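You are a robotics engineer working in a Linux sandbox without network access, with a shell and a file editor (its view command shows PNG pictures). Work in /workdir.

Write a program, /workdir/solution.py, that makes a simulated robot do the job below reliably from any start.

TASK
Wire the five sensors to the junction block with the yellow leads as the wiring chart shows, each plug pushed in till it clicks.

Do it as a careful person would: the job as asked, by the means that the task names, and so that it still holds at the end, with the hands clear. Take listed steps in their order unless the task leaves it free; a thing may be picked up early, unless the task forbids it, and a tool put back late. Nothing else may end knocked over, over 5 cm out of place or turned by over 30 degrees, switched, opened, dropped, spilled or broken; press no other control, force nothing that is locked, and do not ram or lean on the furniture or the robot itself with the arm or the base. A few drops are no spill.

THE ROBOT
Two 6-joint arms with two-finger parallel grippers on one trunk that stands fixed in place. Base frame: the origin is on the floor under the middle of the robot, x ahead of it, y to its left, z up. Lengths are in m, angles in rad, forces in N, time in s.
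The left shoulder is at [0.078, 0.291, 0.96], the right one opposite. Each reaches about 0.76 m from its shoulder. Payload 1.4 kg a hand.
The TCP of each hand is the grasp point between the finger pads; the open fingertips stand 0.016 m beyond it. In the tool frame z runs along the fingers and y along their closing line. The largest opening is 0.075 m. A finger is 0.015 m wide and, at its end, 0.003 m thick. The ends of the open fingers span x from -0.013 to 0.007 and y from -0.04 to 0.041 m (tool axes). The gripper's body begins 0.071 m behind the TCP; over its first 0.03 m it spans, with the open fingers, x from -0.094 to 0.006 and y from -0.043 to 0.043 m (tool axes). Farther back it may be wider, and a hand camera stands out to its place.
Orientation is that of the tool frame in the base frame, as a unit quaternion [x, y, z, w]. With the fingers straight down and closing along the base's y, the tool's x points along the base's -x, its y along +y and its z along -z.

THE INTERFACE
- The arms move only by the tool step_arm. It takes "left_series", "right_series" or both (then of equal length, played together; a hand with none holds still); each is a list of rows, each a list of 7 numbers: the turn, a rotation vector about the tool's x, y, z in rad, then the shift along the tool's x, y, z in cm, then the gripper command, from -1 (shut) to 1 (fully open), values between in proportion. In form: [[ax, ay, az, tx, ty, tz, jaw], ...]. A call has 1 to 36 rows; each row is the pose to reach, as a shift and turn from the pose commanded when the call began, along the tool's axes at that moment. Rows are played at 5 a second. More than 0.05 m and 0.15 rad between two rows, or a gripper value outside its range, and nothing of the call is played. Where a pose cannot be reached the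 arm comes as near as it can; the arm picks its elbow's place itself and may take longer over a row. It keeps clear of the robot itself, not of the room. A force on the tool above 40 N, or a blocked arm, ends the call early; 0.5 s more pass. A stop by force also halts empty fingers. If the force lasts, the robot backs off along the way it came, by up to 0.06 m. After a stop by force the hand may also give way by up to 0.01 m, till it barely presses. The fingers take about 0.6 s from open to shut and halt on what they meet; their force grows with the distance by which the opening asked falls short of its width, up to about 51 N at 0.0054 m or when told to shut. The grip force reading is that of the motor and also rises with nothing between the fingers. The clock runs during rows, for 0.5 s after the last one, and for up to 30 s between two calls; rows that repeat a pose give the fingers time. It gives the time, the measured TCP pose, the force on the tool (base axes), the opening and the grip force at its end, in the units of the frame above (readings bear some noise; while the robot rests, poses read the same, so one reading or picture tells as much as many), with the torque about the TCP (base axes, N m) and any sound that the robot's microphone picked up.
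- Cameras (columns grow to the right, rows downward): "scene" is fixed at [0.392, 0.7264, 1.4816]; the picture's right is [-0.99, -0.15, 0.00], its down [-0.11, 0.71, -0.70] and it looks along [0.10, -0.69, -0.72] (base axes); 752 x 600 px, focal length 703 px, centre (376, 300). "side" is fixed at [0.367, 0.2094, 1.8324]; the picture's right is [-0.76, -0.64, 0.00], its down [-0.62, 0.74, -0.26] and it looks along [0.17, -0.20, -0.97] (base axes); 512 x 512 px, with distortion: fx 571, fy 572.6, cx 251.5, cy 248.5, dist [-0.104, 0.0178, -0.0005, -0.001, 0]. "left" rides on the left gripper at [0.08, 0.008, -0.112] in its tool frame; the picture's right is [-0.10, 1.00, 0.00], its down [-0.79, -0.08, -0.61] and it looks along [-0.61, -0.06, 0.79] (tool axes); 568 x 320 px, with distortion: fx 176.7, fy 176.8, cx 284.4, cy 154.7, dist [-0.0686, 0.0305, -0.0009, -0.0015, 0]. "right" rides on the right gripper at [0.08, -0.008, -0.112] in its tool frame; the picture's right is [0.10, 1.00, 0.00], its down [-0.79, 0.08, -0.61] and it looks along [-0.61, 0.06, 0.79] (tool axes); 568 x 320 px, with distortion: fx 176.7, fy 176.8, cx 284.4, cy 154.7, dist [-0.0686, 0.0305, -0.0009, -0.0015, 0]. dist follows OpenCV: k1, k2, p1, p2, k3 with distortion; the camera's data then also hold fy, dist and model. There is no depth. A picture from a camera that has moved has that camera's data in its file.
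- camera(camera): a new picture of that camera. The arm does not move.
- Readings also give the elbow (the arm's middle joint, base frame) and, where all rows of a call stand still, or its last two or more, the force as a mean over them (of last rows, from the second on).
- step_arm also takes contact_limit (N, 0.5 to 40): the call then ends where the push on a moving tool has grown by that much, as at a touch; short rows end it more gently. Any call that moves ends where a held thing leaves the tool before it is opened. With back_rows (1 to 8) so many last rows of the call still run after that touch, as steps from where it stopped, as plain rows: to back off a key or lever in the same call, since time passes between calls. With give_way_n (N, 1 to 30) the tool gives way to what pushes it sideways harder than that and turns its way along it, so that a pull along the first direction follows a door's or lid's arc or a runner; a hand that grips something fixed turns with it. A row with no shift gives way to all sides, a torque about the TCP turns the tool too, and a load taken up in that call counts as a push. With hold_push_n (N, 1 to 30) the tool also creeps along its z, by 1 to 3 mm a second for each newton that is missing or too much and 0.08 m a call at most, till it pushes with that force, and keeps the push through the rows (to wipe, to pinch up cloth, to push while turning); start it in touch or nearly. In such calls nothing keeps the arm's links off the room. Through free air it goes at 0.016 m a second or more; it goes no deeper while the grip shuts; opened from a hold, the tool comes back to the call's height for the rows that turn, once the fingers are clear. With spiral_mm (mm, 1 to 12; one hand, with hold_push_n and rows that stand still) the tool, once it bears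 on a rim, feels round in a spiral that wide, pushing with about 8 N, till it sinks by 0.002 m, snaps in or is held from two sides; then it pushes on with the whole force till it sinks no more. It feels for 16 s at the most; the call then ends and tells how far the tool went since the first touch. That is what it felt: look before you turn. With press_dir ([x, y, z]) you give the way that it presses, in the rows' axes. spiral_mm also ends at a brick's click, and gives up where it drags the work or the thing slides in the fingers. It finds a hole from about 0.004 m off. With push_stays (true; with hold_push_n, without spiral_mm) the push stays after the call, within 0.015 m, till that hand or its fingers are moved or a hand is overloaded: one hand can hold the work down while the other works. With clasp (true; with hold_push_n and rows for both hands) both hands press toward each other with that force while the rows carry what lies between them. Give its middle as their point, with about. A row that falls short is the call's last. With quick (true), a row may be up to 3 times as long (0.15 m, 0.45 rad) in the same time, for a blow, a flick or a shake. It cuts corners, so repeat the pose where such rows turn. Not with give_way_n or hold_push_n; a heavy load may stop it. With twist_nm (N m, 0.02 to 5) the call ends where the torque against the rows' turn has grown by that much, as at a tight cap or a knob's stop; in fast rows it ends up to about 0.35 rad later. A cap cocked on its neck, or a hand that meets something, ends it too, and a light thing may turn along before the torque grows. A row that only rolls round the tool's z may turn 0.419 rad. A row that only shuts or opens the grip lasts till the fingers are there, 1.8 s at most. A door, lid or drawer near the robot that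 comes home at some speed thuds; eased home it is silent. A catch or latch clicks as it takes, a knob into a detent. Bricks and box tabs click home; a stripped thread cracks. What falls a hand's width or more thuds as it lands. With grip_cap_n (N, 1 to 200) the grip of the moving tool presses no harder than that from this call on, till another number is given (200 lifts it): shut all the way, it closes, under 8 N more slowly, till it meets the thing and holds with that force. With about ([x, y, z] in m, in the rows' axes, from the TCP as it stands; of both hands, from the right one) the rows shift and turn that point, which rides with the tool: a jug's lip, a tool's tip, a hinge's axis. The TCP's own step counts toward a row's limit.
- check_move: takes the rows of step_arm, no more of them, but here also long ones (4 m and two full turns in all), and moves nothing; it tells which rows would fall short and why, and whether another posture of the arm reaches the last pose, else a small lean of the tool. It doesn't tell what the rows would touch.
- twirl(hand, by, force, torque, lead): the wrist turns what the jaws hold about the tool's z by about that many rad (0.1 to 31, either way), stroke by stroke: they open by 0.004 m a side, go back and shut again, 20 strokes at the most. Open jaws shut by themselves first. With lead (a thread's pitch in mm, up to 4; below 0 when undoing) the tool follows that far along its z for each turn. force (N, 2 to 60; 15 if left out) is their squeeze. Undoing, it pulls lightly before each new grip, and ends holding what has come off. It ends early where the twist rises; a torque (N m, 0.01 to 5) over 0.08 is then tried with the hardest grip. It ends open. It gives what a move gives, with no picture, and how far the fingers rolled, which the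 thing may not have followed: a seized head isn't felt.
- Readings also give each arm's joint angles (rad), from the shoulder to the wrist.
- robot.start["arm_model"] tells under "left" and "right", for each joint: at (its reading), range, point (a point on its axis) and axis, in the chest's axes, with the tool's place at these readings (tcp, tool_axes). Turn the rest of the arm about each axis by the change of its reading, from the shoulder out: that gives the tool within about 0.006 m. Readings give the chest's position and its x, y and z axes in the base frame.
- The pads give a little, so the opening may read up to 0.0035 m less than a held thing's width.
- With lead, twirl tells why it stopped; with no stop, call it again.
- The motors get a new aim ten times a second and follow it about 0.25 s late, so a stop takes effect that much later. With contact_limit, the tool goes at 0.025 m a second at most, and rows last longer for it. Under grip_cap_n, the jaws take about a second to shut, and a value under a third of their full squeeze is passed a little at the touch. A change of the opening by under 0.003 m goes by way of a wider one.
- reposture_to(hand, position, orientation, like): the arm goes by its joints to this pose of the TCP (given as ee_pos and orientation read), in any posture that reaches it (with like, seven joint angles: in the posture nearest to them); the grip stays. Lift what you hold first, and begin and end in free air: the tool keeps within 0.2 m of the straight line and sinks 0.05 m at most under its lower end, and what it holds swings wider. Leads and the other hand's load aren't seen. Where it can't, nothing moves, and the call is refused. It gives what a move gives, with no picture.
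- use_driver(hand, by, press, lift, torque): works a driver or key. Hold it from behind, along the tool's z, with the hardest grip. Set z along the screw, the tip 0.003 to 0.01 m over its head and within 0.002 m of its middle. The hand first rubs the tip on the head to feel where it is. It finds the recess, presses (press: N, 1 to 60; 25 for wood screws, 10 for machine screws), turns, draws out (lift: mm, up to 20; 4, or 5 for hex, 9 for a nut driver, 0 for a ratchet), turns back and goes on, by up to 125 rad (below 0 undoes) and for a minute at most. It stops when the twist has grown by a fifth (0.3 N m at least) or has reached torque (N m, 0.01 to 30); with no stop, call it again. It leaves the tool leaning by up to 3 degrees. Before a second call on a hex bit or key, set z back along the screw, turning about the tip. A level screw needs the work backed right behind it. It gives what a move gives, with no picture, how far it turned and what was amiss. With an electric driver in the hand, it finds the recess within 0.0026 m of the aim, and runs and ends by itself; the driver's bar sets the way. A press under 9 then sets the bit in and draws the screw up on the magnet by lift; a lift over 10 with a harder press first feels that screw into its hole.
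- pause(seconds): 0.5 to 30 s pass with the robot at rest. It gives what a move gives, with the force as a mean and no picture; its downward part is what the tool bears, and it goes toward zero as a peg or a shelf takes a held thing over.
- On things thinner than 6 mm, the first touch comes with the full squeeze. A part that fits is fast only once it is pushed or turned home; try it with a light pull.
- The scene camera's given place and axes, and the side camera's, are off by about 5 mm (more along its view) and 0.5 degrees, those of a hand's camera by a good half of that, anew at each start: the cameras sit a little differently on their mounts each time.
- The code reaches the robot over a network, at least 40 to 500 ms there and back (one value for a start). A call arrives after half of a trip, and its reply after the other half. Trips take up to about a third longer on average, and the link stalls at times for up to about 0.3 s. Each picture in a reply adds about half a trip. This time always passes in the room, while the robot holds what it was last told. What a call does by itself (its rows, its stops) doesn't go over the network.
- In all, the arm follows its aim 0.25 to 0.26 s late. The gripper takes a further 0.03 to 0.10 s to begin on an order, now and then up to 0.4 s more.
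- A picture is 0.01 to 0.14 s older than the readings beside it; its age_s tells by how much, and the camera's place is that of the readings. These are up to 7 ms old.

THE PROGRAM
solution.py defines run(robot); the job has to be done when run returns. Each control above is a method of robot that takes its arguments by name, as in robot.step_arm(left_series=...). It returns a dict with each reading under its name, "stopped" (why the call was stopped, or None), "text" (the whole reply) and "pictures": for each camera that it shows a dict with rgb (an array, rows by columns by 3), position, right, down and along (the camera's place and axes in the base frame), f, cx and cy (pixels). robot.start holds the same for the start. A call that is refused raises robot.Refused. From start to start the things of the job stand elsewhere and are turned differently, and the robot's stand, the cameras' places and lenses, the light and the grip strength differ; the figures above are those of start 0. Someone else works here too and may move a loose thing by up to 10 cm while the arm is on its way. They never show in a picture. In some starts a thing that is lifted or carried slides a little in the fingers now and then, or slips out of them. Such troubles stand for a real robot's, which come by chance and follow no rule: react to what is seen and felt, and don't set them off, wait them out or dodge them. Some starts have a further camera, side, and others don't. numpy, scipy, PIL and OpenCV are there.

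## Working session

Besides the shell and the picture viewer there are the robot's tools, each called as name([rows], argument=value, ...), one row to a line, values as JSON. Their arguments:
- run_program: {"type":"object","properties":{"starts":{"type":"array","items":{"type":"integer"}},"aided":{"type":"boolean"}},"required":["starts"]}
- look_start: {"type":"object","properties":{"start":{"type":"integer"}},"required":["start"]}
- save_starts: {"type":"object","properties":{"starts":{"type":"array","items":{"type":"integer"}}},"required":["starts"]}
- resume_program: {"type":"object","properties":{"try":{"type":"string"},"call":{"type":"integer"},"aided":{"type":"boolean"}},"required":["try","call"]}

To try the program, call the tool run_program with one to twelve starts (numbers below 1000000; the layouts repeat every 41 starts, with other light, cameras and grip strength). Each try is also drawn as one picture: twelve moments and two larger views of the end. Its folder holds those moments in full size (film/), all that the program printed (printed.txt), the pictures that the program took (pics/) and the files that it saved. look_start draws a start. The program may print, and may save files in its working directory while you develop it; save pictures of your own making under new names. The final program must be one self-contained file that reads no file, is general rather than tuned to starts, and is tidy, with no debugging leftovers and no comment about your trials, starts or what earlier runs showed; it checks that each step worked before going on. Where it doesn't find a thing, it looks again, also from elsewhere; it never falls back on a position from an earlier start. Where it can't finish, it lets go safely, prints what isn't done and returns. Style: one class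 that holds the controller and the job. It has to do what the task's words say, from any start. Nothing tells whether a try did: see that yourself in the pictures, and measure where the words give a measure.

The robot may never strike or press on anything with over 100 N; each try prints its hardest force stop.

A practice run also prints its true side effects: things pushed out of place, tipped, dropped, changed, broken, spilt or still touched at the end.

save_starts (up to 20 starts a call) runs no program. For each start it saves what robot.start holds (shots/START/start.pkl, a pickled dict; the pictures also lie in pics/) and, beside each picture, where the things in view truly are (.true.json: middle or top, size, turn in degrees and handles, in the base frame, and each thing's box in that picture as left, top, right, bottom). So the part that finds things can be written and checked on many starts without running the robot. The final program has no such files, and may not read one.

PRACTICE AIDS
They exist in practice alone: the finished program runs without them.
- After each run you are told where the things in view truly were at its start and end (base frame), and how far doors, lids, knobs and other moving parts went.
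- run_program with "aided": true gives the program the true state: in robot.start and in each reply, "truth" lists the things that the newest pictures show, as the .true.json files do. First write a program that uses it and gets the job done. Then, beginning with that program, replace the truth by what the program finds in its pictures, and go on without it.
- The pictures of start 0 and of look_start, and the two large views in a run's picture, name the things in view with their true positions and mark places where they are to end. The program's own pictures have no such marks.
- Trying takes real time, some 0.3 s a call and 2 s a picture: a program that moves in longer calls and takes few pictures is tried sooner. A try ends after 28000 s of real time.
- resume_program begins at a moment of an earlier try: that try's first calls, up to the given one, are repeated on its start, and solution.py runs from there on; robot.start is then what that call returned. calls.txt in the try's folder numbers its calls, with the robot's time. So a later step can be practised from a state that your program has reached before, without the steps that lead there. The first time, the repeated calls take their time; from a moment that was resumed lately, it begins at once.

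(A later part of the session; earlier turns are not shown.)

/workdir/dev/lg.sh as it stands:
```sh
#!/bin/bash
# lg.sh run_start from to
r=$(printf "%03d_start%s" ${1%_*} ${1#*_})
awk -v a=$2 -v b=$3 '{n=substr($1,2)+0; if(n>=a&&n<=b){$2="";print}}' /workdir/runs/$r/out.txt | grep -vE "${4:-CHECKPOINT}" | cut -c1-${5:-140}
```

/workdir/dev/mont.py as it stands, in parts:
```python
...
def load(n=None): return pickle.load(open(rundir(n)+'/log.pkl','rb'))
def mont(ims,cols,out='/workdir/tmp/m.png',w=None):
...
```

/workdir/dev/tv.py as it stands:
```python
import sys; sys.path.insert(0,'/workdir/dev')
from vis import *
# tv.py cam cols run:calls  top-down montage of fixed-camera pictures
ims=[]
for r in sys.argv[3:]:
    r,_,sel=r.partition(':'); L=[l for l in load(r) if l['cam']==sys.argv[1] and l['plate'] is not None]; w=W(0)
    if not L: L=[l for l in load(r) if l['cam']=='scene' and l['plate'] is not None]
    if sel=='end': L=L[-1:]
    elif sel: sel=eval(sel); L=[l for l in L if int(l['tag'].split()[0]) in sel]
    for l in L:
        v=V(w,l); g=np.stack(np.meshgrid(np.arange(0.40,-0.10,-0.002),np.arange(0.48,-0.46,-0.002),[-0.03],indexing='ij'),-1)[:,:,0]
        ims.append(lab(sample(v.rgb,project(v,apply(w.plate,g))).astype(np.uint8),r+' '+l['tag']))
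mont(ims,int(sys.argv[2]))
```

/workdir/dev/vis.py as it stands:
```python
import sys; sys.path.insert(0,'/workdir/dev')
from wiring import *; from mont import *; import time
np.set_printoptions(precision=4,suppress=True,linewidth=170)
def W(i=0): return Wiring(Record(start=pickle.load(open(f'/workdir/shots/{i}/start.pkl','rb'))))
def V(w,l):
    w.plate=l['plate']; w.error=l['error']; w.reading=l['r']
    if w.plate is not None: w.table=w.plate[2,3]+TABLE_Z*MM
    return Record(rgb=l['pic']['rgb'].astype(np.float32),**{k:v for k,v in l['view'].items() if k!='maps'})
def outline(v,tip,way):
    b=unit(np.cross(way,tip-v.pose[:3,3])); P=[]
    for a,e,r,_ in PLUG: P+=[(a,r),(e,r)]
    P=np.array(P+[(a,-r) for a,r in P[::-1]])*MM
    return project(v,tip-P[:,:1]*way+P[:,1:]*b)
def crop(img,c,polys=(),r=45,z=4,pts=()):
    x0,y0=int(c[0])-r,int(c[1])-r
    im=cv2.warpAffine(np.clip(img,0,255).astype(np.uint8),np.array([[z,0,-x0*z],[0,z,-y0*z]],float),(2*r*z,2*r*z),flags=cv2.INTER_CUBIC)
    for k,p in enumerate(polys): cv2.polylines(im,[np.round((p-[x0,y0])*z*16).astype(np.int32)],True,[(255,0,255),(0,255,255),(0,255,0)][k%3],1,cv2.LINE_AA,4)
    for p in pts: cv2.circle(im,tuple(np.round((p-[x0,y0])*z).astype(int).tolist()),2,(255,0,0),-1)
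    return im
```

View /workdir/tmp/m.png

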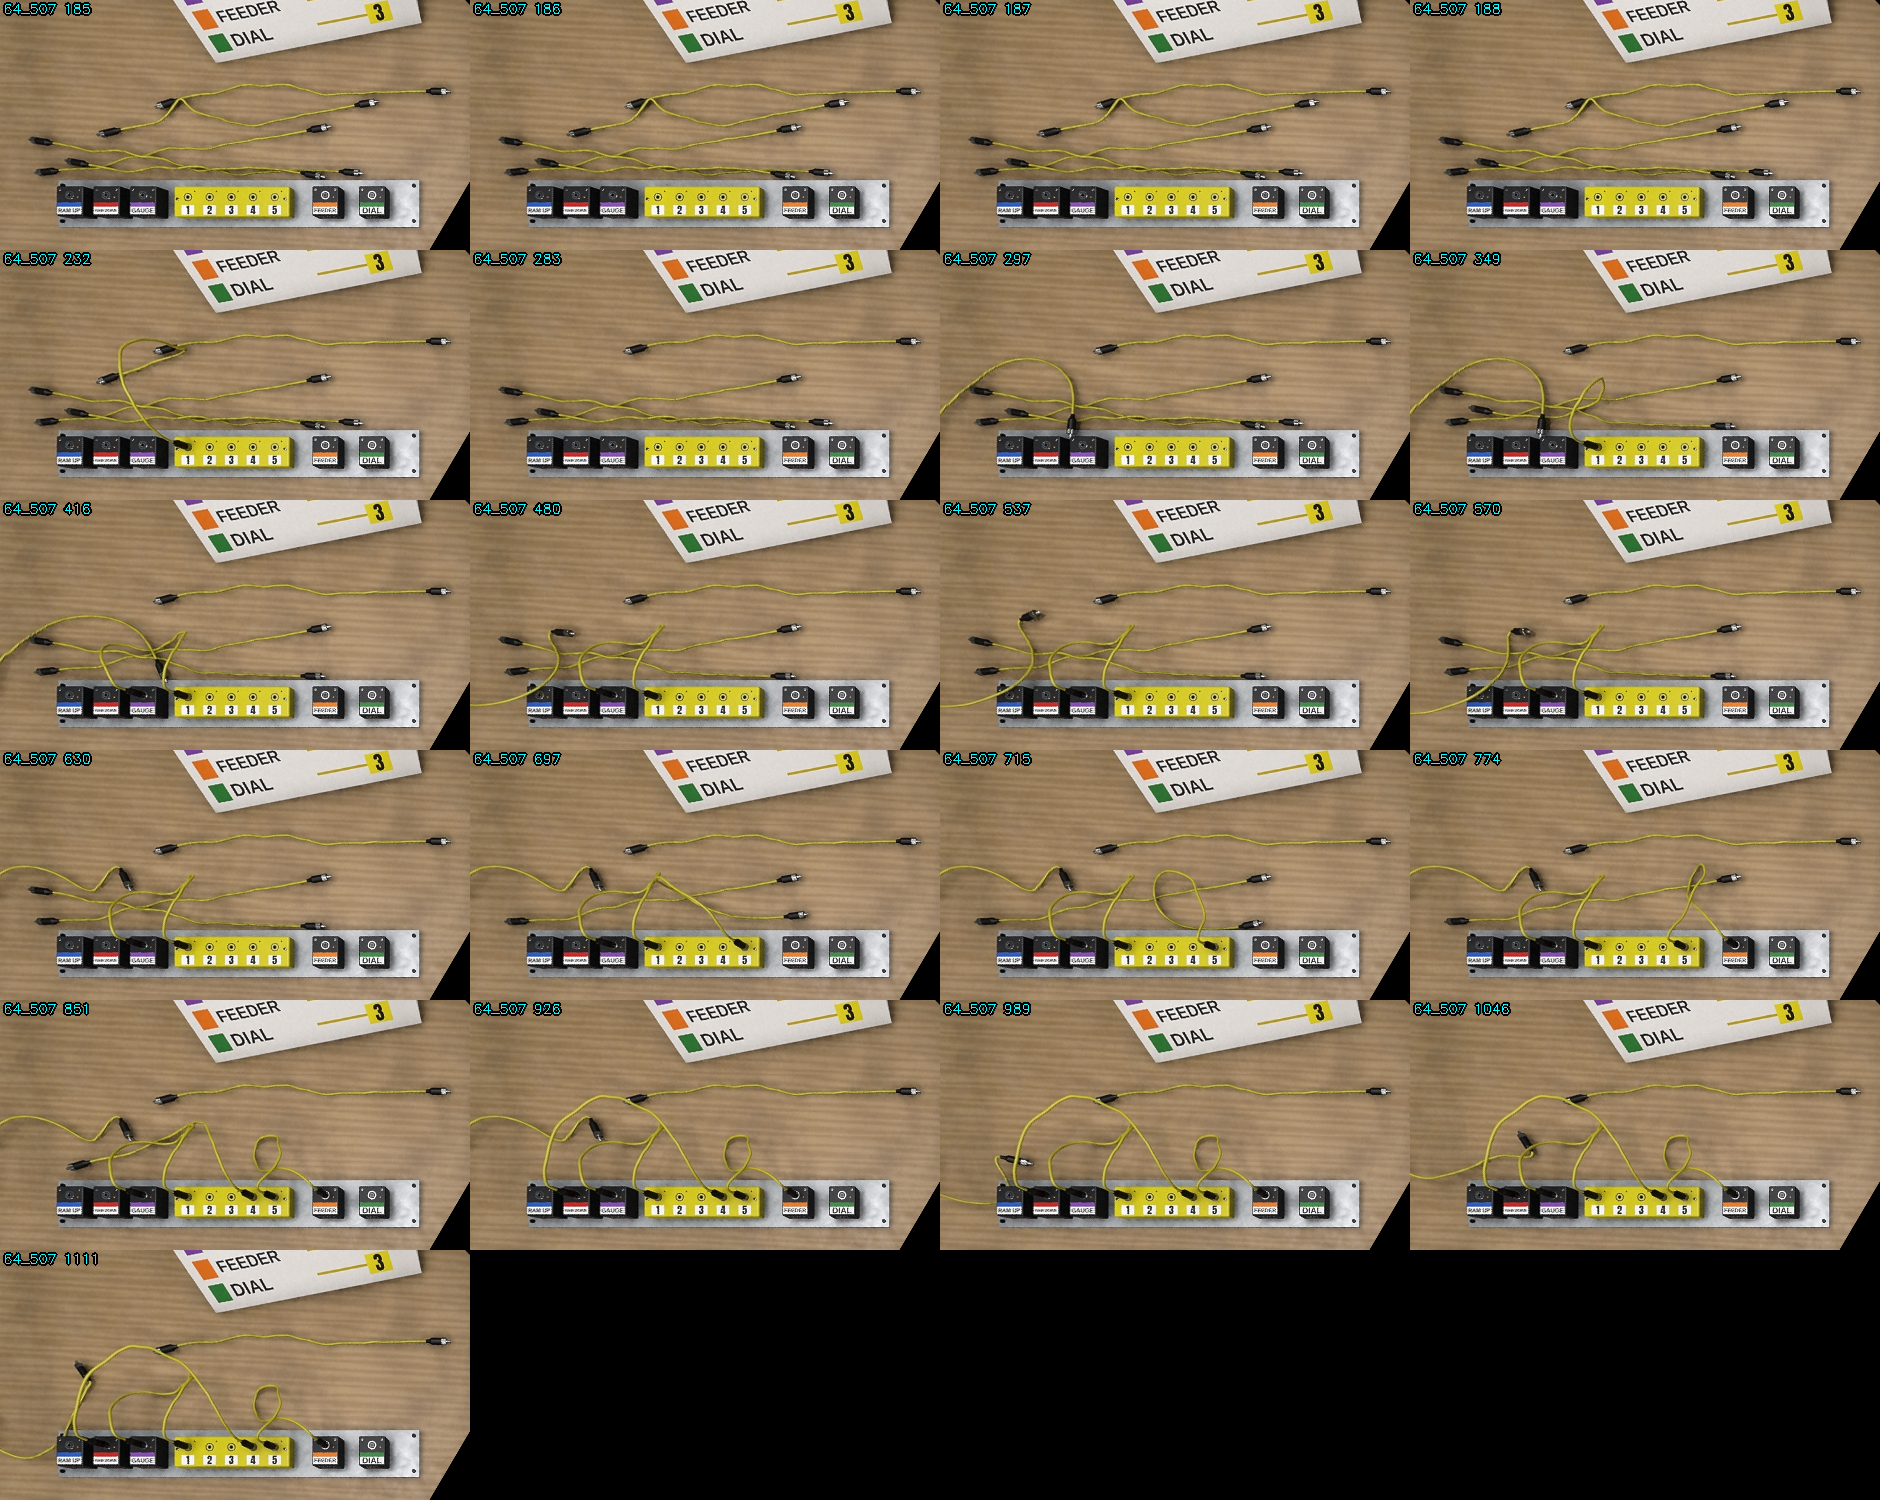

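```bash
cd /workdir && python - <<'EOF'
import sys; sys.path.insert(0,'dev')
from vis import *
L=load('64_507')
print([ (l['tag'],l['cam'][0:2]) for l in L if 255<int(l['tag'].split()[0])<490])
ims=[]
for l in L:
    c=int(l['tag'].split()[0])
    if (l['cam']=='scene' and (c in (283,297,480,1046) or (426<c<480))) or (l['cam']=='left' and c in (261,274,287)): ims.append(lab(l['pic']['rgb'],l['tag']))
ims.sort(key=lambda i:i.shape[0])
mont(ims,3,w=640)
EOF
```

```text
[('258 ', 'le'), ('261 ', 'le'), ('263 ', 'le'), ('265 ', 'le'), ('269 ', 'le'), ('272 ', 'le'), ('274 ', 'le'), ('283 ', 'sc'), ('285 ', 'le'), ('287 ', 'le'), ('290 ', 'ri'), ('292 ', 'ri'), ('295 ', 'le'), ('297 ', 'sc'), ('299 ', 'le'), ('301 ', 'le'), ('304 ', 'ri'), ('306 ', 'ri'), ('309 ', 'ri'), ('311 ', 'ri'), ('317 ', 'ri'), ('320 ', 'ri'), ('329 ', 'ri'), ('332 ', 'ri'), ('334 ', 'ri'), ('336 ', 'ri'), ('338 ', 'ri'), ('340 ', 'ri'), ('349 ', 'sc'), ('351 ', 'le'), ('353 ', 'le'), ('356 ', 'ri'), ('358 ', 'ri'), ('362 ', 'le'), ('365 ', 'le'), ('374 ', 'le'), ('377 ', 'le'), ('387 ', 'le'), ('390 ', 'le'), ('392 ', 'le'), ('394 ', 'le'), ('398 ', 'le'), ('401 ', 'le'), ('404 ', 'le'), ('406 ', 'le'), ('416 ', 'sc'), ('418 ', 'le'), ('420 ', 'le'), ('423 ', 'ri'), ('425 ', 'ri'), ('428 ', 'le'), ('431 ', 'le'), ('480 ', 'sc'), ('482 ', 'le'), ('484 ', 'le'), ('487 ', 'ri'), ('489 ', 'ri')]
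```

View /workdir/tmp/m.png

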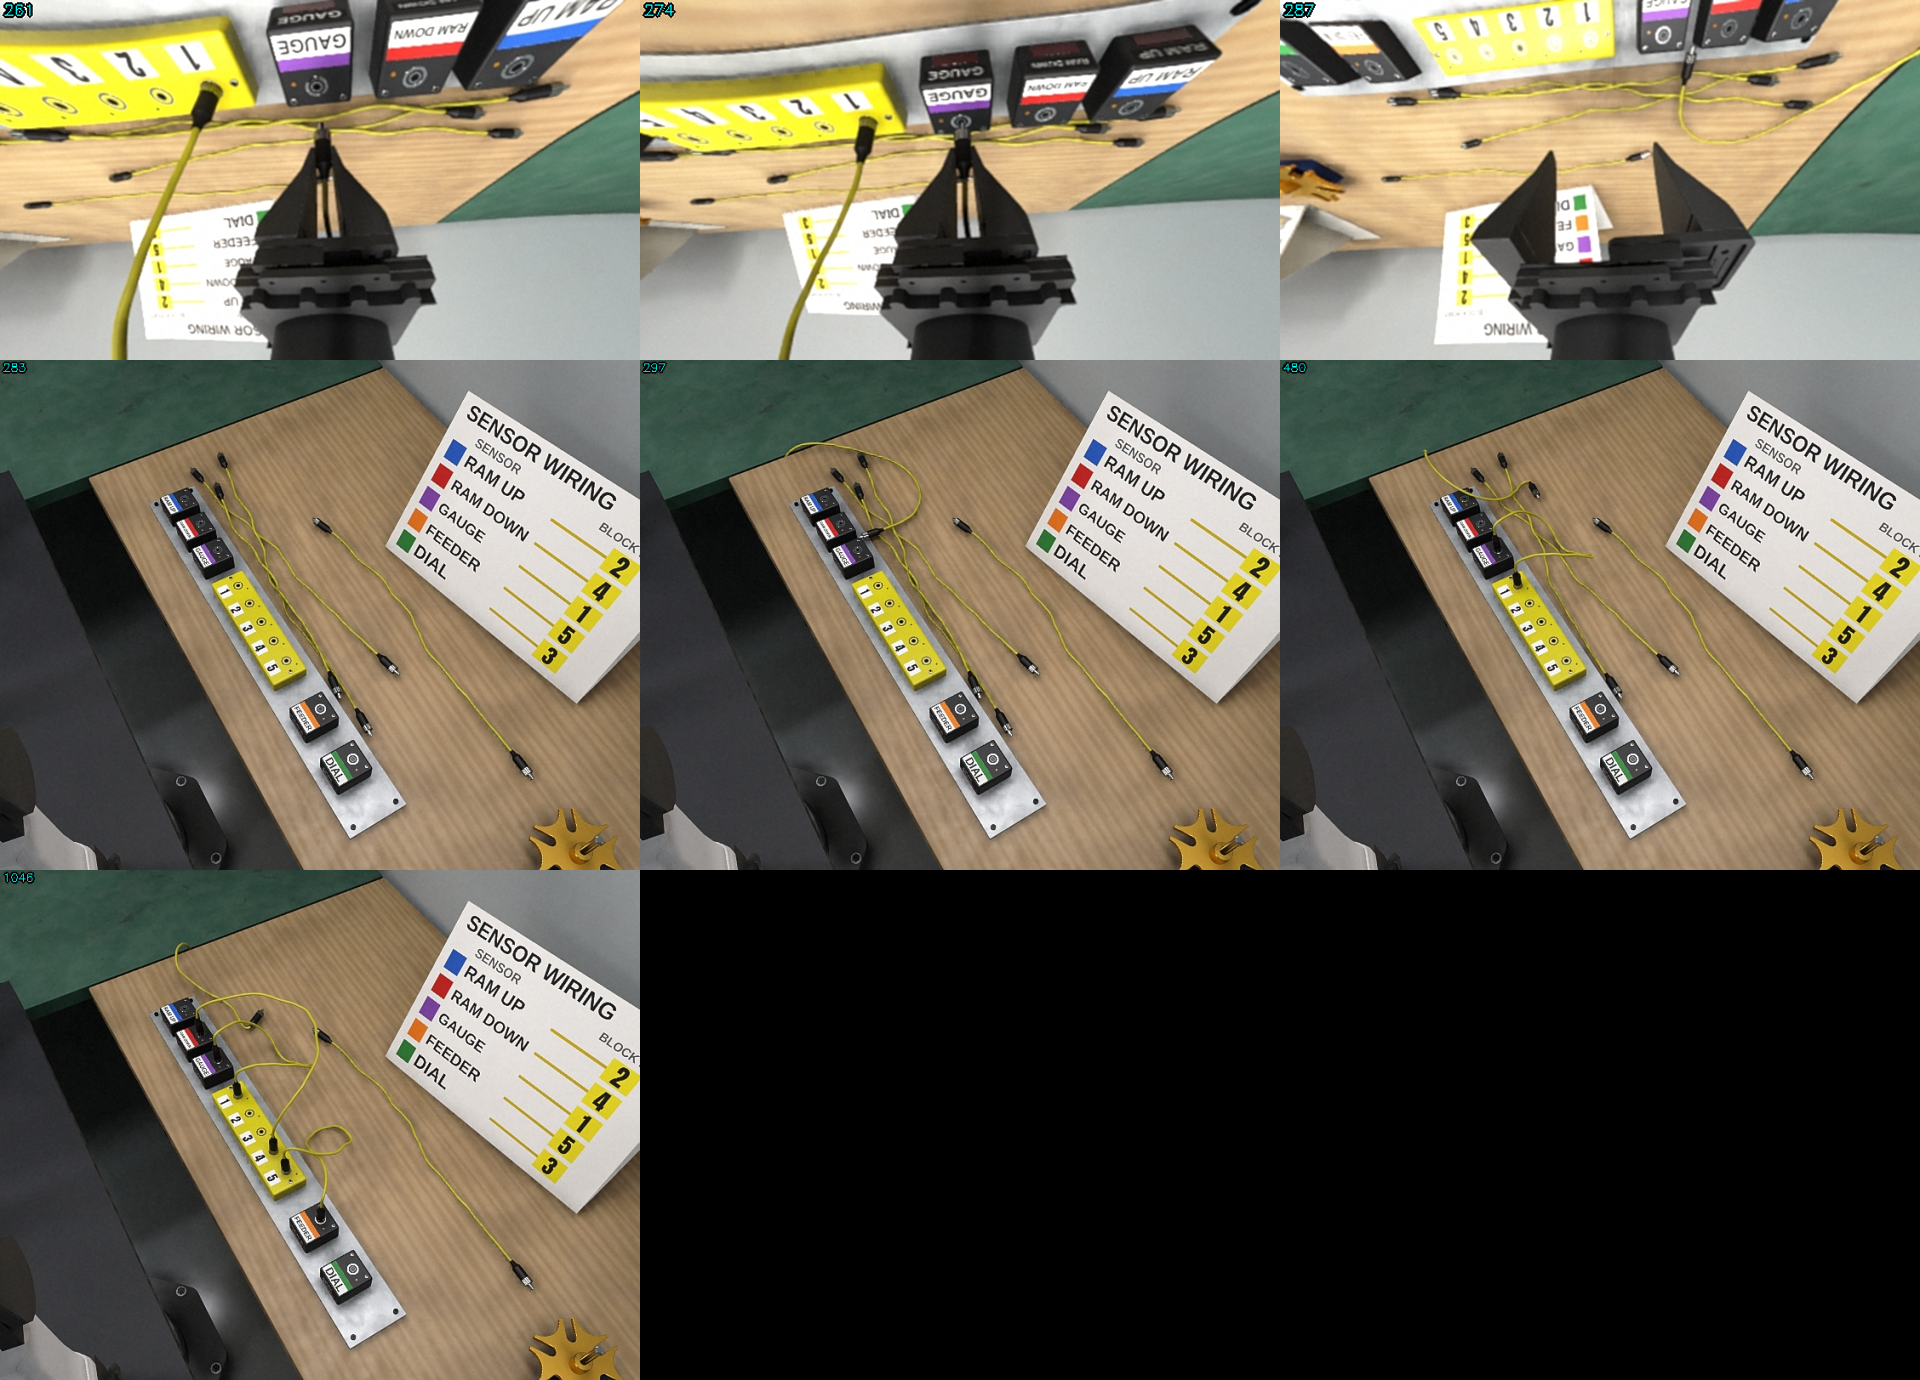

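```bash
cd /workdir && dev/lg.sh 64_507 426 1185 'CHECKPOINT|pick fit|gentle|lifted|flat est|again est|over est|press|look|landed|shut|touch|walled|pivot|seen' 250
```

```text
[426  survey 5 UNSURE 62,155:m0.47l2 single 6s
[426  REHANG [ 0.523 0.3594 -0.0255] 'left' [ 0.0623 0.1552 -0.0255]
[437  hoist [ 0.085 0.42 -0.0255]
[437  CLEAR 1.1
[451  felt [0.9 1.3 0.9 1. 1.2 0.8 0.4 0.9 1. 0.4 0.2 0.9 0.4 0.2]
[473  felt [0.3 0.4 0.5 0.1 0.5 0.4 0.5 0.7 0.8 0.7 0.5 0.3 0.1 0.3 0.4 0.5 1. 1.5 1.8 2.3 1.9 3.8]
[473  ASIDE [ 0.14 0.3 -0.016] 0.013
[480  survey 1 UNSURE 133,291:m0.53l26 single 1s
[490  survey 5 UNSURE 133,290:m0.62l10 single 6s
[490  REHANG [ 0.1265 0.7939 -0.0255] 'left' [ 0.1331 0.2899 -0.0255]
[502  hoist [ 0.17 0.26 -0.0255]
[502  CLEAR 0.0
[514  felt [1.2 1.1 1.3 0.8 1.5 1.2 0.2 0.7 0.6 0.8 1.1 0.3]
[530  felt [0.2 1. 0.4 0.9 0.5 1.1 0.9 0.6 0.5 0.6 1.5 1.2 1.9 1.3 1.7 3.4]
[530  ASIDE [ 0.1728 0.2894 -0.016 ] 0.0128
[547  survey 5 sure -4,486:m0.37l2 6s
[547  SHIFT [ 0.1664 0.2942 -0.0255] 'left' ((0.0), 0, (0.0)) [ 0.14 0.26 -0.0255] [-0.0006 -1. 0. ]
[570  survey 1 UNSURE 137,262:m0.36l25 single 1s
[580  survey 5 UNSURE 135,252:m0.61l6 single 6s
[580  REHANG [ 0.0723 0.7523 -0.0255] 'left' [ 0.1354 0.2523 -0.0255]
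[591  hoist [ 0.085 0.42 -0.0255]
[591  CLEAR 0.0
[605  felt [1.3 1. 1.2 1.1 0.5 0.5 1. 1.3 1. 0.5 0.2 0.5 0.3 1.1]
[623  felt [0. 0.3 0.6 0.3 0.4 0.4 0.2 0.8 0.4 0.3 0.7 1. 0.5 0.9 0.8 1.6 2.4 3.7]
[623  ASIDE [ 0.14 0.3 -0.016] 0.0126
[630  survey 1 UNSURE 141,227:m0.54l10 single 1s
[640  survey 5 UNSURE 140,226:m0.59l14 single 5s
[640  PLUG 4 [ 0.1174 0.3942 -0.0255] [0.1318 0.9913 0. ] ('left', (0.0), 0.35, (0.0))
[691  >> step_arm heard: snap
[697  survey 1 UNSURE 140,226:m0.53l10 single margin 12 1s
[707  survey 5 UNSURE 141,226:m0.60l14 single margin 12 4s
[707  PLUG 8 [ 0.0687 -0.1728 -0.0255] [ 0.1091 -0.994 0. ] ('right', (0.0), 0.25, (0.0))
[715  survey 1 UNSURE 140,226:m0.53l27 single margin 12 1s
[725  survey 5 UNSURE 140,227:m0.58l14 single margin 12 4s
[725  PLUG 8 [ 0.0506 -0.1431 -0.0255] [ 0.2284 -0.9736 0. ] ('right', (-0.25), 0.12, (-0.13))
[768  >> step_arm heard: snap
[774  survey 1 UNSURE 142,227:m0.53l28 single 1s
[784  survey 5 UNSURE 140,226:m0.61l14 single 4s
[784  PLUG 3 [ 0.1425 -0.1592 -0.0255] [ 0.2117 -0.9773 0. ] ('right', (0.0), 0.25, (0.0))
[795  high [1.2 1.3 3. ] [ 0.2 -0.5 0.1]
[802  CLEAR 1.0
[815  felt [0.2 0.3 0.3 0.4 0.4 0.3 0.4 0.6 0.6 0.8 0.7 0.8 0.4]
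[845  >> step_arm heard: snap
[851  survey 1 UNSURE 142,227:m0.54l28 single margin 12 1s
[861  survey 5 UNSURE 140,227:m0.60l10 single margin 9 3s
[861  PLUG 6 [ 0.0693 0.3158 -0.0255] [-0.2736 0.9618 0. ] ('left', (0.0), 0.35, (0.0))
[873  CLEAR 0.8
[887  felt [1.2 1.2 0.6 0.9 0.8 0.6 1.3 0.2 0.9 1. 1.3 0.8 0.9 0.3]
[920  >> step_arm heard: snap
[926  survey 1 UNSURE 141,227:m0.53l7 single 0s
[936  survey 5 UNSURE 140,227:m0.58l1 single 2s
[936  REHANG [ 0.5871 0.4601 -0.0255] 'left' [ 0.1404 0.2265 -0.0255]
[947  hoist [ 0.11 0.38 -0.0255]
[947  CLEAR 0.6
[961  felt [0.8 0.4 0.3 0.4 0.5 1.1 1. 1. 0.3 1. 0.4 0.3 0.9 0.1]
[982  felt [0. 0.2 0.2 0.2 0.4 0.6 1. 0.7 0.5 0.6 0.4 0.5 0.5 0.4 0.4 1. 0.9 1.6 1.3 1.8 5.1]
[982  ASIDE [ 0.085 0.34 -0.016] 0.0122
[989  survey 1 UNSURE 81,332:m0.35l18 single 1s
[999  survey 5 UNSURE 79,323:m0.63l10 single 2s
[999  REHANG [ 0.192 0.8141 -0.0255] 'left' [ 0.0793 0.3229 -0.0255]
[1010  hoist [ 0.14 0.34 -0.0255]
[1010  CLEAR 0.0
[1022  felt [1.1 1.2 1. 1. 0.4 1.3 1. 0.1 0.6 0.7 0.4 0.2]
[1039  felt [0.4 0.3 0.7 1.3 0.6 0.7 1.1 0.9 0.8 0.6 1. 1.6 0.8 1.5 2.2 1.9 4.1]
[1039  ASIDE [ 0.1428 0.3294 -0.016 ] 0.0125
[1056  survey 5 UNSURE 115,247:m0.64l10 single 2s
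[1056  REHANG [-0.3332 0.0166 -0.0255] 'left' [ 0.1153 0.2465 -0.0255]
[1067  hoist [ 0.11 0.38 -0.0255]
[1067  CLEAR 1.0
[1081  felt [1. 0.9 0.8 0.6 0.8 0.9 0.3 0.8 0.6 0.3 0.4 0.2 0.7 0.5]
[1104  felt [0.3 0.8 0.5 0.2 0.9 0.7 0.9 0.9 0.9 1.1 0.8 0.1 0.7 1. 1. 0.5 0.9 0.4 1.3 1.3 1.8 1.5 3.6]
[1104  ASIDE [ 0.14 0.372 -0.016] 0.013
[1121  survey 5 UNSURE 159,312:m0.60l3 single 3s
[1121  REHANG [-0.2615 0.034 -0.0255] 'left' [ 0.1587 0.3123 -0.0255]
[1133  hoist [ 0.11 0.38 -0.0255]
[1133  CLEAR 0.2
[1145  felt [0.7 1. 1.3 1.1 1.2 0.7 1.5 1.1 0.9 1.3 1. 0.7]
[1165  felt [0.1 0.3 0.5 0.2 0.5 0.5 0.7 0.3 0.5 0.9 0.6 0.6 1.2 0.6 0.2 0.2 1.6 0.6 1.3 3.3]
[1165  ASIDE [ 0.14 0.3785 -0.0146] 0.0124
[1182  survey 5 sure 27,350:m0.36l2 2s
[1182  SHIFT [ 0.1564 0.3243 -0.0255] 'left' ((3.141592653589793), -0.3, (0.0)) [ 0.14 0.38 -0.0255] [0.0006 1. 0. ]
```

```bash
cd /workdir && dev/lg.sh 64_507 1182 1724 'CHECKPOINT|gentle|lifted|flat est|again est|over est|press|look|landed|touch|survey 1|CLEAR' 200
```

```text
[1182  survey 5 sure 27,350:m0.36l2 2s
[1182  SHIFT [ 0.1564 0.3243 -0.0255] 'left' ((3.141592653589793), -0.3, (0.0)) [ 0.14 0.38 -0.0255] [0.0006 1. 0. ]
[1184  pick fit [ 0.1565 0.3223 -0.0255] [0.777 0.6295 0. ] 0.6983
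[1187  pick fit [ 0.1576 0.3227 -0.0255] [0.7768 0.6298 0. ] 0.552
[1193  shut 0.0126 60.1 [-0.6 2. -4.6] [0.1 0.1 0.1]
[1206  felt [1.2 1.4 1.1 1.5 1.1 0.3 0.7 0.2 0.4 0. 0.3 1. ]
[1223  survey 5 sure 31,349:m0.38l2 3s
[1223  SHIFT [ 0.159 0.3252 -0.0255] 'left' ((3.141592653589793), 0, (0.13)) [ 0.14 0.38 -0.0255] [0.0006 1. 0. ]
[1225  pick fit [ 0.1565 0.3228 -0.0255] [0.7531 0.6579 0. ] 0.6784
[1228  pick fit [ 0.1566 0.3223 -0.0255] [0.7574 0.6529 0. ] 0.5836
[1237  shut 0.013 60.5 [ 0.3 0.2 -2. ] [-0.1 -0.1 -0. ]
[1255  survey 5 sure 31,349:m0.40l3 2s
[1255  SHIFT [ 0.1551 0.3247 -0.0255] 'left' ((3.141592653589793), 0, (0.13)) [ 0.14 0.38 -0.0255] [0.0006 1. 0. ]
[1257  pick fit [ 0.1547 0.3216 -0.0255] [0.7653 0.6437 0. ] 0.6383
[1260  pick fit [ 0.1553 0.3219 -0.0255] [0.768 0.6404 0. ] 0.5518
[1265  shut 0.013 60.3 [ 2. 0.6 -3.4] [-0.1 -0.3 -0.3]
[1283  survey 5 sure 31,349:m0.38l2 2s
[1283  SHIFT [ 0.1562 0.321 -0.0255] 'left' ((3.141592653589793), -0.3, (0.0)) [ 0.14 0.38 -0.0255] [0.0006 1. 0. ]
[1285  pick fit [ 0.154 0.3196 -0.0255] [0.7788 0.6273 0. ] 0.6879
[1288  pick fit [ 0.1556 0.32 -0.0255] [0.7805 0.6252 0. ] 0.5879
[1294  shut 0.0124 60.0 [-3.6 1. -4.6] [ 0.2 1. -0.5]
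[1307  felt [0.7 1. 1.5 0.5 1.2 0.7 1. 1.5 0.5 0.4 0.1 0.8]
[1324  survey 5 sure 2s
[1324  DRAG [ 0.1586 0.32 -0.0255] left (yaw=(0.0), tilt=0, lean=(0.0), back=0.028, radius=0.002, toe=-0.0, cost=(0.0)) [ 0.1263 0.2776 -0.03 ] [ 0.085 0.42 -0.016]
[1327  pick fit [ 0.1263 0.2776 -0.03 ] [0.2225 0.9749 0. ] 0.0009
[1340  survey 5 sure 35,489:m0.43l9 3s
[1340  SHIFT [ 0.1571 0.3198 -0.0255] 'left' ((3.141592653589793), 0, (0.13)) [ 0.14 0.38 -0.0255] [ 0.2582 -0.9661 0. ]
[1342  pick fit [ 0.1547 0.3174 -0.0255] [0.7993 0.6009 0. ] 0.667
[1345  pick fit [ 0.1556 0.3175 -0.0255] [0.7855 0.6188 0. ] 0.5714
[1354  shut 0.013 60.2 [ 0.4 0.2 -3.7] [-0.2 0. -0.1]
[1373  survey 5 UNSURE 133,390:m0.60l8 single 2s
[1373  PLUG 1 [ 0.1328 0.3897 -0.0255] [ 0.6339 -0.7734 0. ] ('left', (0.0), 0.35, (0.0))
[1375  pick fit [ 0.1291 0.3907 -0.0255] [ 0.5225 -0.8527 0. ] 0.5545
[1378  pick fit [ 0.1303 0.3903 -0.0255] [ 0.5041 -0.8636 0. ] 0.4629
[1383  shut 0.0121 52.5 [ 1.4 -0.5 -3.4] [-0.1 -0.1 0.2]
[1385  seen est [36. 1.9 12.3] 87 0.2 tilt 106
[1385  pivot plan (1, 0, 0.38)
[1395  >> step_arm stopped in row 4 (left hand): the held thing left the tool; the commanded pose is now the measured one
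[1395  STOP q [-0.6773 0.7342 -0.0099 0.4924 0.2623 -0.5563] elbow 1.3205 from [-0.0116 -0.0005 -0.0047 0.063 -0.0826 -0.0098] to [-0.0225 -0.0141 0.0218 0.0648 -0.0859 -0.0175] 4 [0.5 0.4 0.6]
[1397  pivot 2.6 [26.8 20.3 8.3] 0.0
[1401  ASIDE [ 0.1378 0.3483 -0.0156] 0.0082
[1416  survey 5 UNSURE 93,71:m0.63l1 single 2s
[1416  PLUG 1 [ 0.0933 0.0706 -0.0255] [-0.7045 -0.7097 0. ] ('left', (0.0), 0.25, (0.13))
[1418  pick fit [ 0.0944 0.0716 -0.0255] [-0.6641 -0.7477 0. ] 0.4956
[1421  pick fit [ 0.0933 0.0751 -0.0255] [-0.5032 -0.8642 0. ] 0.4076
[1426  shut 0.0121 60.3 [ 0.8 -1.1 -2.3] [-0.2 -0.1 -0.4]
[1428  seen est [32.1 0. 19.5] 76 0.14 tilt 90
[1428  pivot plan (2, 0, 0.38)
[1440  felt [0.9 1. 1.5 1.6 1.1 1.5 1.3 1. 0.7 0.7 1. 0.5]
[1446  pivot 0.8 [] 8.3
[1450  ASIDE [ 0.0888 0.4135 -0.0155] 0.0124
[1451  felt [2.9]
[1451  SHED -1.2 [0.0497 0.026 0.043 ] [-1.5 6.4 -2.7] [-0.06, -0.1, 0.13]
[1461  felt [0.7 0.8 0.6 1.6 1.7 1.8 2.2 3.7]
[1461  TRAPPED
[1477  felt [1.8 1. 1. 1.5 1.3 0.6 0.9 0.6 0.6 1. 0.2 1.3 1.2]
[1492  survey 5 UNSURE 89,56:m0.61l1 single 3s
[1492  SHIFT [ 0.0888 0.056 -0.0255] 'left' ((0.0), 0, (0.0)) [ 0.085 0.42 -0.0255] [-0.4995 0.8663 0. ]
[1494  pick fit [ 0.0902 0.0558 -0.0255] [-0.8426 -0.5385 0. ] 0.5206
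[1497  pick fit [ 0.0892 0.0551 -0.0255] [-0.8556 -0.5176 0. ] 0.4876
[1502  shut 0.0127 59.9 [-0.6 -2.2 0.1] [-0.4 -0.2 -0.3]
[1516  felt [0.6 0.3 0.2 0.9 0.2 0.6 0.2 0.3 0.7 0.7 0.8 1. 0.3]
[1524  PLUG 1 [ 0.0766 0.4192 -0.0255] [-0.3371 0.9415 0. ] ('left', (0.0), 0.35, (0.0))
[1526  pick fit [ 0.077 0.4122 -0.0255] [-0.3997 0.9166 0. ] 0.4754
[1529  pick fit [ 0.077 0.4142 -0.0255] [-0.4001 0.9165 0. ] 0.4595
[1534  shut 0.013 57.3 [-1.9 0.3 -1.5] [0.2 0.6 0. ]
[1536  seen est [31.2 -2. 13.8] 84 0.26 tilt 104
[1536  pivot plan (0, 0, 0.38)
[1548  felt [0.8 0.8 1.2 1. 1.1 1.3 0.7 0.8 0.4 0.8 0.5 0.7]
[1557  >> step_arm stopped in row 2 (left hand): the held thing left the tool; the commanded pose is now the measured one
[1557  STOP q [-0.593 0.657 0.1563 0.4031 0.2247 -0.4831] elbow 1.4866 from [ 0.0001 -0.0051 -0.0052 0.0662 -0.0423 -0.0002] to [-0.0066 -0.0159 0.0158 0.0445 -0.0248 -0.0055] 2 [-2.7 3.3 0. ]
[1559  pivot 2.6 [21.5 11.3 1.1] 0.1
[1563  ASIDE [ 0.11 0.3486 -0.0156] 0.0066
[1578  survey 5 UNSURE 73,106:m0.56l4 single 2s
[1578  PLUG 1 [ 0.0734 0.1064 -0.0255] [-0.9665 -0.2568 0. ] ('left', (0.0), 0.12, (0.13))
[1580  pick fit [ 0.0729 0.1062 -0.0255] [-0.9653 -0.2613 0. ] 0.4672
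[1583  pick fit [ 0.0736 0.1061 -0.0255] [-0.9533 -0.3021 0. ] 0.4024
[1588  shut 0.0122 60.0 [ 0.2 0.4 -3.6] [ 0. -0. 0.3]
[1590  seen est [33.2 -0.5 6.3] 98 0.16 tilt 105
[1590  pivot plan (1, 0, 0.38)
[1602  felt [0.5 1.1 0.7 0.8 1. 0.3 0.4 0.1 0.4 0.7 1.2 1.3]
[1612  >> step_arm stopped in row 6 (left hand): the held thing left the tool; the commanded pose is now the measured one
[1612  STOP q [-0.6893 0.7379 0.0027 0.5247 0.2089 -0.5614] elbow 1.3331 from [-0.005 -0.0064 -0.0035 0.0214 -0.0294 -0.0047] to [-0.0113 -0.0086 0.0131 0.0266 -0.0337 -0.0087] 6 [-1.3 0.6 0.8]
[1614  pivot 3.2 [27.7 23.4 17.4 13.1] 0.1
[1618  ASIDE [ 0.0881 0.4146 -0.0156] 0.0068
[1633  survey 5 UNSURE 91,53:m0.55l1 single 3s
[1633  SHIFT [ 0.0911 0.053 -0.0255] 'left' ((3.141592653589793), 0, (0.0)) [ 0.085 0.42 -0.0255] [-0.4995 0.8663 0. ]
[1636  pick fit [ 0.0899 0.0518 -0.0255] [-0.7519 -0.6593 0. ] 0.6055
[1639  pick fit [ 0.0899 0.0522 -0.0255] [-0.7507 -0.6606 0. ] 0.5209
[1644  shut 0.0124 59.7 [ 0.7 0.1 -2.9] [0.2 0.1 0.4]
[1659  felt [0.4 1. 0.7 1.1 0.8 0.8 0.7 0.7 0.8 0.5 0.7 0.1 0.3 1.1]
[1677  survey 5 UNSURE 132,433:m0.63l5 single 2s
[1677  PLUG 5 [ 0.1316 0.4333 -0.0255] [-0.103 0.9947 0. ] ('left', (0.0), 0.35, (0.0))
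[1680  pick fit [ 0.1309 0.4271 -0.0255] [-0.1547 0.988 0. ] 0.5101
[1683  pick fit [ 0.131 0.4285 -0.0255] [-0.1252 0.9921 0. ] 0.4884
[1688  shut 0.0121 59.7 [4.2 0.1 0.5] [ 0.1 -1. 0.2]
[1690  seen est [34. -1.2 18.7] 76 0.3 tilt 96
[1690  pivot plan (5, 0, 0.38)
[1702  pivot 4.4 [21. 14.6 8.6 6. 5.5 2.9 -4.6] 6.2
[1707  walled est [11.2 -0.6 47.4] 23 0.22 tilt 4
[1719  >> step_arm heard: snap
[1724  Traceback (most recent call last):
```

```bash
cd /workdir && dev/lg.sh 64_518 540 1215 'CHECKPOINT|gentle|lifted|flat est|again est|over est|press|look|landed|touch|survey 1|CLEAR' 200; python dev/tv.py scene 4 '64_518:range(470,1330)'
```

```text
[545  >> step_arm heard: snap
[552  SHIFT [ 0.0385 0.2515 -0.0255] 'left' ((3.141592653589793), 0, (-0.38)) [ 0.14 0.26 -0.0255] [-0.2566 0.9665 0. ]
[554  pick fit [ 0.0454 0.2663 -0.0255] [0.3896 0.921 0. ] 0.4798
[557  pick fit [ 0.0453 0.271 -0.0255] [0.3816 0.9243 0. ] 0.3357
[561  pushed [-0.3 0.3 -1.2] [-0.1 0. 0. ]
[563  shut 0.0122 29.2 [ 2.2 0.4 -2.2] [-0. 0. 0.1]
[571  PLUG 6 [ 0.1312 0.2431 -0.0255] [0.5542 0.8324 0. ] ('left', (0.0), 0.35, (0.0))
[574  pick fit [ 0.1359 0.2476 -0.0255] [0.5768 0.8169 0. ] 0.5062
[577  pick fit [ 0.1282 0.2558 -0.0255] [0.4547 0.8906 0. ] 0.3112
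[585  shut 0.0126 30.3 [-1. -0.2 -1. ] [0.3 0.2 0. ]
[587  seen est [23.3 0.3 19.1] 70 0.21 tilt 90
[587  pivot plan None
[587  ASIDE [ 0.17 0.2514 -0.0156] 0.0126
[599  felt [1.1 1.2 1.2 1.6 1.8 1.9 1.4 1.7 1.8 2. 1.3 2. ]
[616  felt [0.7 0.8 0.6 0.6 1. 0.5 0.4 0.3 0.3 0.3 0.7 0.6]
[618  PLUG 6 [ 0.1461 0.2584 -0.0255] [0.0273 0.9996 0. ] ('left', (0.0), 0.35, (0.0))
[620  pick fit [ 0.1498 0.2654 -0.0255] [-0.149 0.9888 0. ] 0.5056
[623  pick fit [ 0.1503 0.2649 -0.0255] [-0.059 0.9983 0. ] 0.3762
[627  shut 0.013 46.2 [ 0.1 -1. -0.3] [ 0.2 -0.1 -0.3]
[629  seen est [33.2 -1.5 26.5] 64 0.3 tilt 85
[629  pivot plan (5, 0, 0.38)
[643  felt [1. 1.4 1. 1.2 1. 1.5 1.6 1.4 1.9 1.2 2. 1. 1.3 0.8]
[651  >> step_arm stopped in row 4 (left hand): the held thing left the tool; the commanded pose is now the measured one
[651  STOP q [-0.0209 0.1238 0.9427 0.1402 0.0217 0.0136] elbow 2.2735 from [ 0.0036 -0.0043 0.0084 0.0653 -0.0122 0.0035] to [ 0.0039 0.0153 0.0144 0.0791 -0.0142 0.0033] 4 [-2.6 -1.1 0.2]
[653  pivot 2.6 [16.6 10.4 7.7] 0.1
[657  ASIDE [ 0.17 0.3314 -0.0156] 0.0079
[672  survey 5 UNSURE margin 4 3s
[672  SHIFT [ 0.0386 0.3271 -0.0195] 'left' ((3.141592653589793), 0, (0.13)) [ 0.14 0.34 -0.0255] [-0.2566 0.9665 0. ]
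[674  pick fit [ 0.0376 0.3171 -0.0195] [0.946 0.3242 0. ] 0.456
[677  pick fit [ 0.0466 0.3115 -0.0195] [0.9306 0.3661 0. ] 0.3444
[679  high [-0.2 -0.3 4.8] [ 0.1 0. -0.1]
[684  shut 0.0126 37.6 [-0.5 1.7 4.4] [0.3 0.2 0.2]
[702  survey 5 sure margin 9 3s
[702  PLUG 6 [ 0.0729 0.3288 -0.0255] [-0.6841 -0.7294 0. ] ('left', (0.0), 0.35, (0.0))
[704  pick fit [ 0.0709 0.3285 -0.0255] [-0.702 -0.7122 0. ] 0.4565
[707  pick fit [ 0.0729 0.3287 -0.0255] [-0.7088 -0.7054 0. ] 0.4846
[713  shut 0.0126 30.6 [-1. -0.5 -1.9] [0. 0.3 0. ]
[715  seen est [27.7 1.2 12.7] 86 0.16 tilt 106
[715  pivot plan (0, 0, 0.28)
[730  >> step_arm stopped in row 2 (left hand): the held thing left the tool; the commanded pose is now the measured one
[730  STOP q [-0.6996 0.4951 0.4345 0.3844 0.1956 -0.65 ] elbow 1.7653 from [-0.0154 0.0118 0.0291 0.1567 -0.081 0.006 ] to [-0.0214 0.0079 0.0318 0.1668 -0.087 0.0061] 4 [ 0.4 0.6 -1. ]
[732  pivot 6.2 [22.3 20.1 14.7 12.1 10.8 9.9 9.4 7.9 6.6] 0.1
[736  ASIDE [ 0.17 0.3314 -0.0156] 0.0083
[751  survey 5 sure margin 6 3s
[751  PLUG 6 [ 0.0879 0.0779 -0.0255] [-0.5117 0.8592 0. ] ('right', (0.0), 0.35, (0.0))
[753  pick fit [ 0.0967 0.0634 -0.0255] [ 0.1251 -0.9921 0. ] 0.2367
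[765  survey 5 UNSURE 87,79:m0.45l5 margin 3 3s
[765  SHIFT [ 0.087 0.079 -0.0255] 'left' ((0.0), 0, (0.0)) [ 0.14 0.3 -0.0255] [-0.2566 0.9665 0. ]
[767  pick fit [ 0.0793 0.0946 -0.0255] [-0.998 -0.0625 0. ] 0.3748
[779  survey 5 UNSURE margin 6 2s
[779  REPLUG [ 0.0869 0.0794 -0.0255] 'left' 3
[784  around [ 1.5 -0.9 0.7] [-0.2 -0.4 0.1] [-0.1 -2.2 2.9]
[785  gripped 0.013 [ 1.8 -0.4 -0. ] [ 0.1 -0.5 0.2] [-0.94 0.37 3.35]
[788  >> step_arm heard: pop
[789  hoist [ 0.11 0.3 -0.0255]
[799  felt [0.6 0.5 0.8 0.3 0.5 0.7 0.5 0.8 1.4 1.9]
[826  felt [0.1 0.7 0.3 0.9 0.6 1.2 0.8 1.5 1.3 0.8 1.2 1.6 0.7 0.7 0.7 1.6 2.4 1.8 2.3 1.9 1.8 2.2 1.4 1.3 2.7 1.7 2.8]
[826  drawn est [12. 0. 41.8] 23 0 tilt 42
[846  >> step_arm heard: snap
[862  survey 5 UNSURE 102,5:m0.41l7 margin 1 2s
[862  REPLUG [ 0.1017 0.0052 -0.0255] 'left' 3
[868  around [ 1.4 -0.2 -0.5] [-0.1 -0.2 0.2] [-0.3 0.6 2.1]
[869  gripped 0.013 [ 0.4 1.1 -0.4] [0.2 0.1 0.1] [-1.36 1.93 2.53]
[871  >> step_arm heard: pop
[872  hoist [ 0.14 0.22 -0.0255]
[883  felt [0.9 0.3 1.1 0.6 0.6 0.6 0.7 1.2 0.9 0.6 0.7]
[911  felt [0.2 0.5 0.3 0.5 0.5 0.5 0.9 0.9 0.5 0.6 0.8 0.7 0.9 0.8 1.3 1.7 0.9 1.4 2. 0.8 0.9 2.4 1.1 2.8 2.2 2.7 1.4 1.5]
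[914  drawn est [12. 0. 41.8] 23 0 tilt 22
[925  >> step_arm heard: snap
[941  survey 5 UNSURE 67,188:m0.34l6 margin 4 2s
[941  PLUG 6 [ 0.0667 0.1885 -0.0255] [0.1834 0.983 0. ] ('left', (0.0), 0.12, (0.0))
[942  >> step_arm stopped in row 35 (left hand): the force on the tool passed its limit at 50 N (the readings are from after the stop); the commanded pose is now the measured one
[942  STOP q [-0.6201 0.3431 0.0887 1.2228 0.2168 1.1613] elbow 1.4195 from [ 2.3701 -0.4431 0.0613 0.1272 -0.2168 -1.1613] to [ 0.0151 0.2013 0.1655 -0.4029 -0.0974 0.0201] 36 [-1.7 1.7 -1.1]
[956  survey 5 UNSURE margin 0 2s
[956  REPLUG [ 0.0376 0.1482 -0.0255] 'left' 3
[963  around [ 0.6 -1.5 1.3] [-0.4 -0.1 -0. ] [0.3 0.7 2.6]
[964  gripped 0.013 [ 0.7 -1.4 1.2] [-0.3 -0.2 -0.1] [ 0.01 -0.36 3.1 ]
[967  >> step_arm heard: pop
[968  hoist [ 0.085 0.34 -0.0255]
[978  felt [0.6 0.6 0.2 0.5 0.8 0.5 0.8 1.1 0.3 0.7]
[1003  felt [0.5 0.6 0.4 0.6 0.3 0.4 0.9 0.5 0.6 0.9 0.5 1.2 1.4 0.5 1.5 1.9 2.1 1. 1.5 0.8 1.3 0.8 2.4 2.8 2.9]
[1003  drawn est [12. 0. 41.8] 23 0 tilt 38
[1017  >> step_arm heard: snap
[1033  survey 5 UNSURE margin 5 3s
[1033  REPLUG [ 0.0329 0.0795 -0.0195] 'left' 3
[1042  around [ 4.7 -1.3 9.7] [-0.4 -1.3 0.1] [-2. 3.7 6.8]
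[1043  gripped 0.0122 [ 5.8 -2.8 9.6] [-0.6 -1.6 0.1] [-1.27 2.88 7.64]
[1045  >> step_arm heard: pop
[1046  hoist [ 0.17 0.34 -0.0255]
[1057  felt [0.5 1.1 1.2 0.9 1. 1.1 1.4 0.8 1.3 1.5 1. ]
[1085  felt [0.1 1.1 0.5 1. 0.6 0.8 0.5 1.1 0.6 1. 0.7 1.5 2.3 1. 0.7 1.7 0.9 2.7 1.5 2.4 2.1 1.4 2.6 1.8 2.3 2.6 1.4 3.1]
[1085  drawn est [12. 0. 41.8] 23 0 tilt 50
[1110  failed est [16.6 0.2 40.8] 30 0 tilt 9
[1112  ASIDE [ 0.1183 0.3022 -0.0156] 0.0119
[1125  felt [1.6 1.2 1. 1.4 1.2 1. 1. 1.2 1. 0.8 1.1 1.2 1.5]
[1142  survey 5 UNSURE 43,179:m0.39l10 single 3s
[1142  SHIFT [ 0.1835 -0.2326 -0.0255] 'right' ((0.0), 0, (0.0)) [ 0.17 -0.3 -0.0255] [-0.0023 -1. 0. ]
[1145  pick fit [ 0.1833 -0.229 -0.0255] [ 0.4193 -0.9078 0. ] 0.6143
[1148  pick fit [ 0.184 -0.2316 -0.0255] [ 0.4256 -0.9049 0. ] 0.5545
[1154  shut 0.0126 29.0 [-2.3 -0.9 -3. ] [-0.2 0.6 0. ]
[1167  felt [0.7 0.7 0.6 0.8 0.8 0.9 0.3 0.4 1.2 0.4 1.2 1. ]
[1185  felt [0.8 0.7 0.8 0.8 0.8 0.7 0.3 0.4 0.3 0.3 0.3 0.3 0.3]
[1198  survey 5 sure 3s
[1198  PLUG 3 [ 0.1629 -0.3182 -0.0255] [-0.7215 -0.6924 0. ] ('right', (0.0), 0.35, (0.0))
[1200  pick fit [ 0.1781 -0.3389 -0.0255] [0.6229 0.7823 0. ] 0.3944
[1212  survey 5 sure 3s
[1212  PLUG 3 [ 0.0414 0.0344 -0.0255] [-0.4698 0.8828 0. ] ('left', (0.0), 0.25, (0.13))
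[1213  >> step_arm stopped in row 30 (left hand): the force on the tool passed its limit at 40 N (the readings are from after the stop); the commanded pose is now the measured one
[1213  STOP q [-0.7554 0.9613 -0.8943 1.5974 0.2129 0.381 ] elbow 0.4365 from [ 2.5054 -1.0613 1.0443 -0.2474 -0.2129 -0.381 ] to [-0.0354 0.2281 -0.0024 -0.0916 -0.2518 -0.0331] 30 [ 2.4 -0.1 1.5]
```

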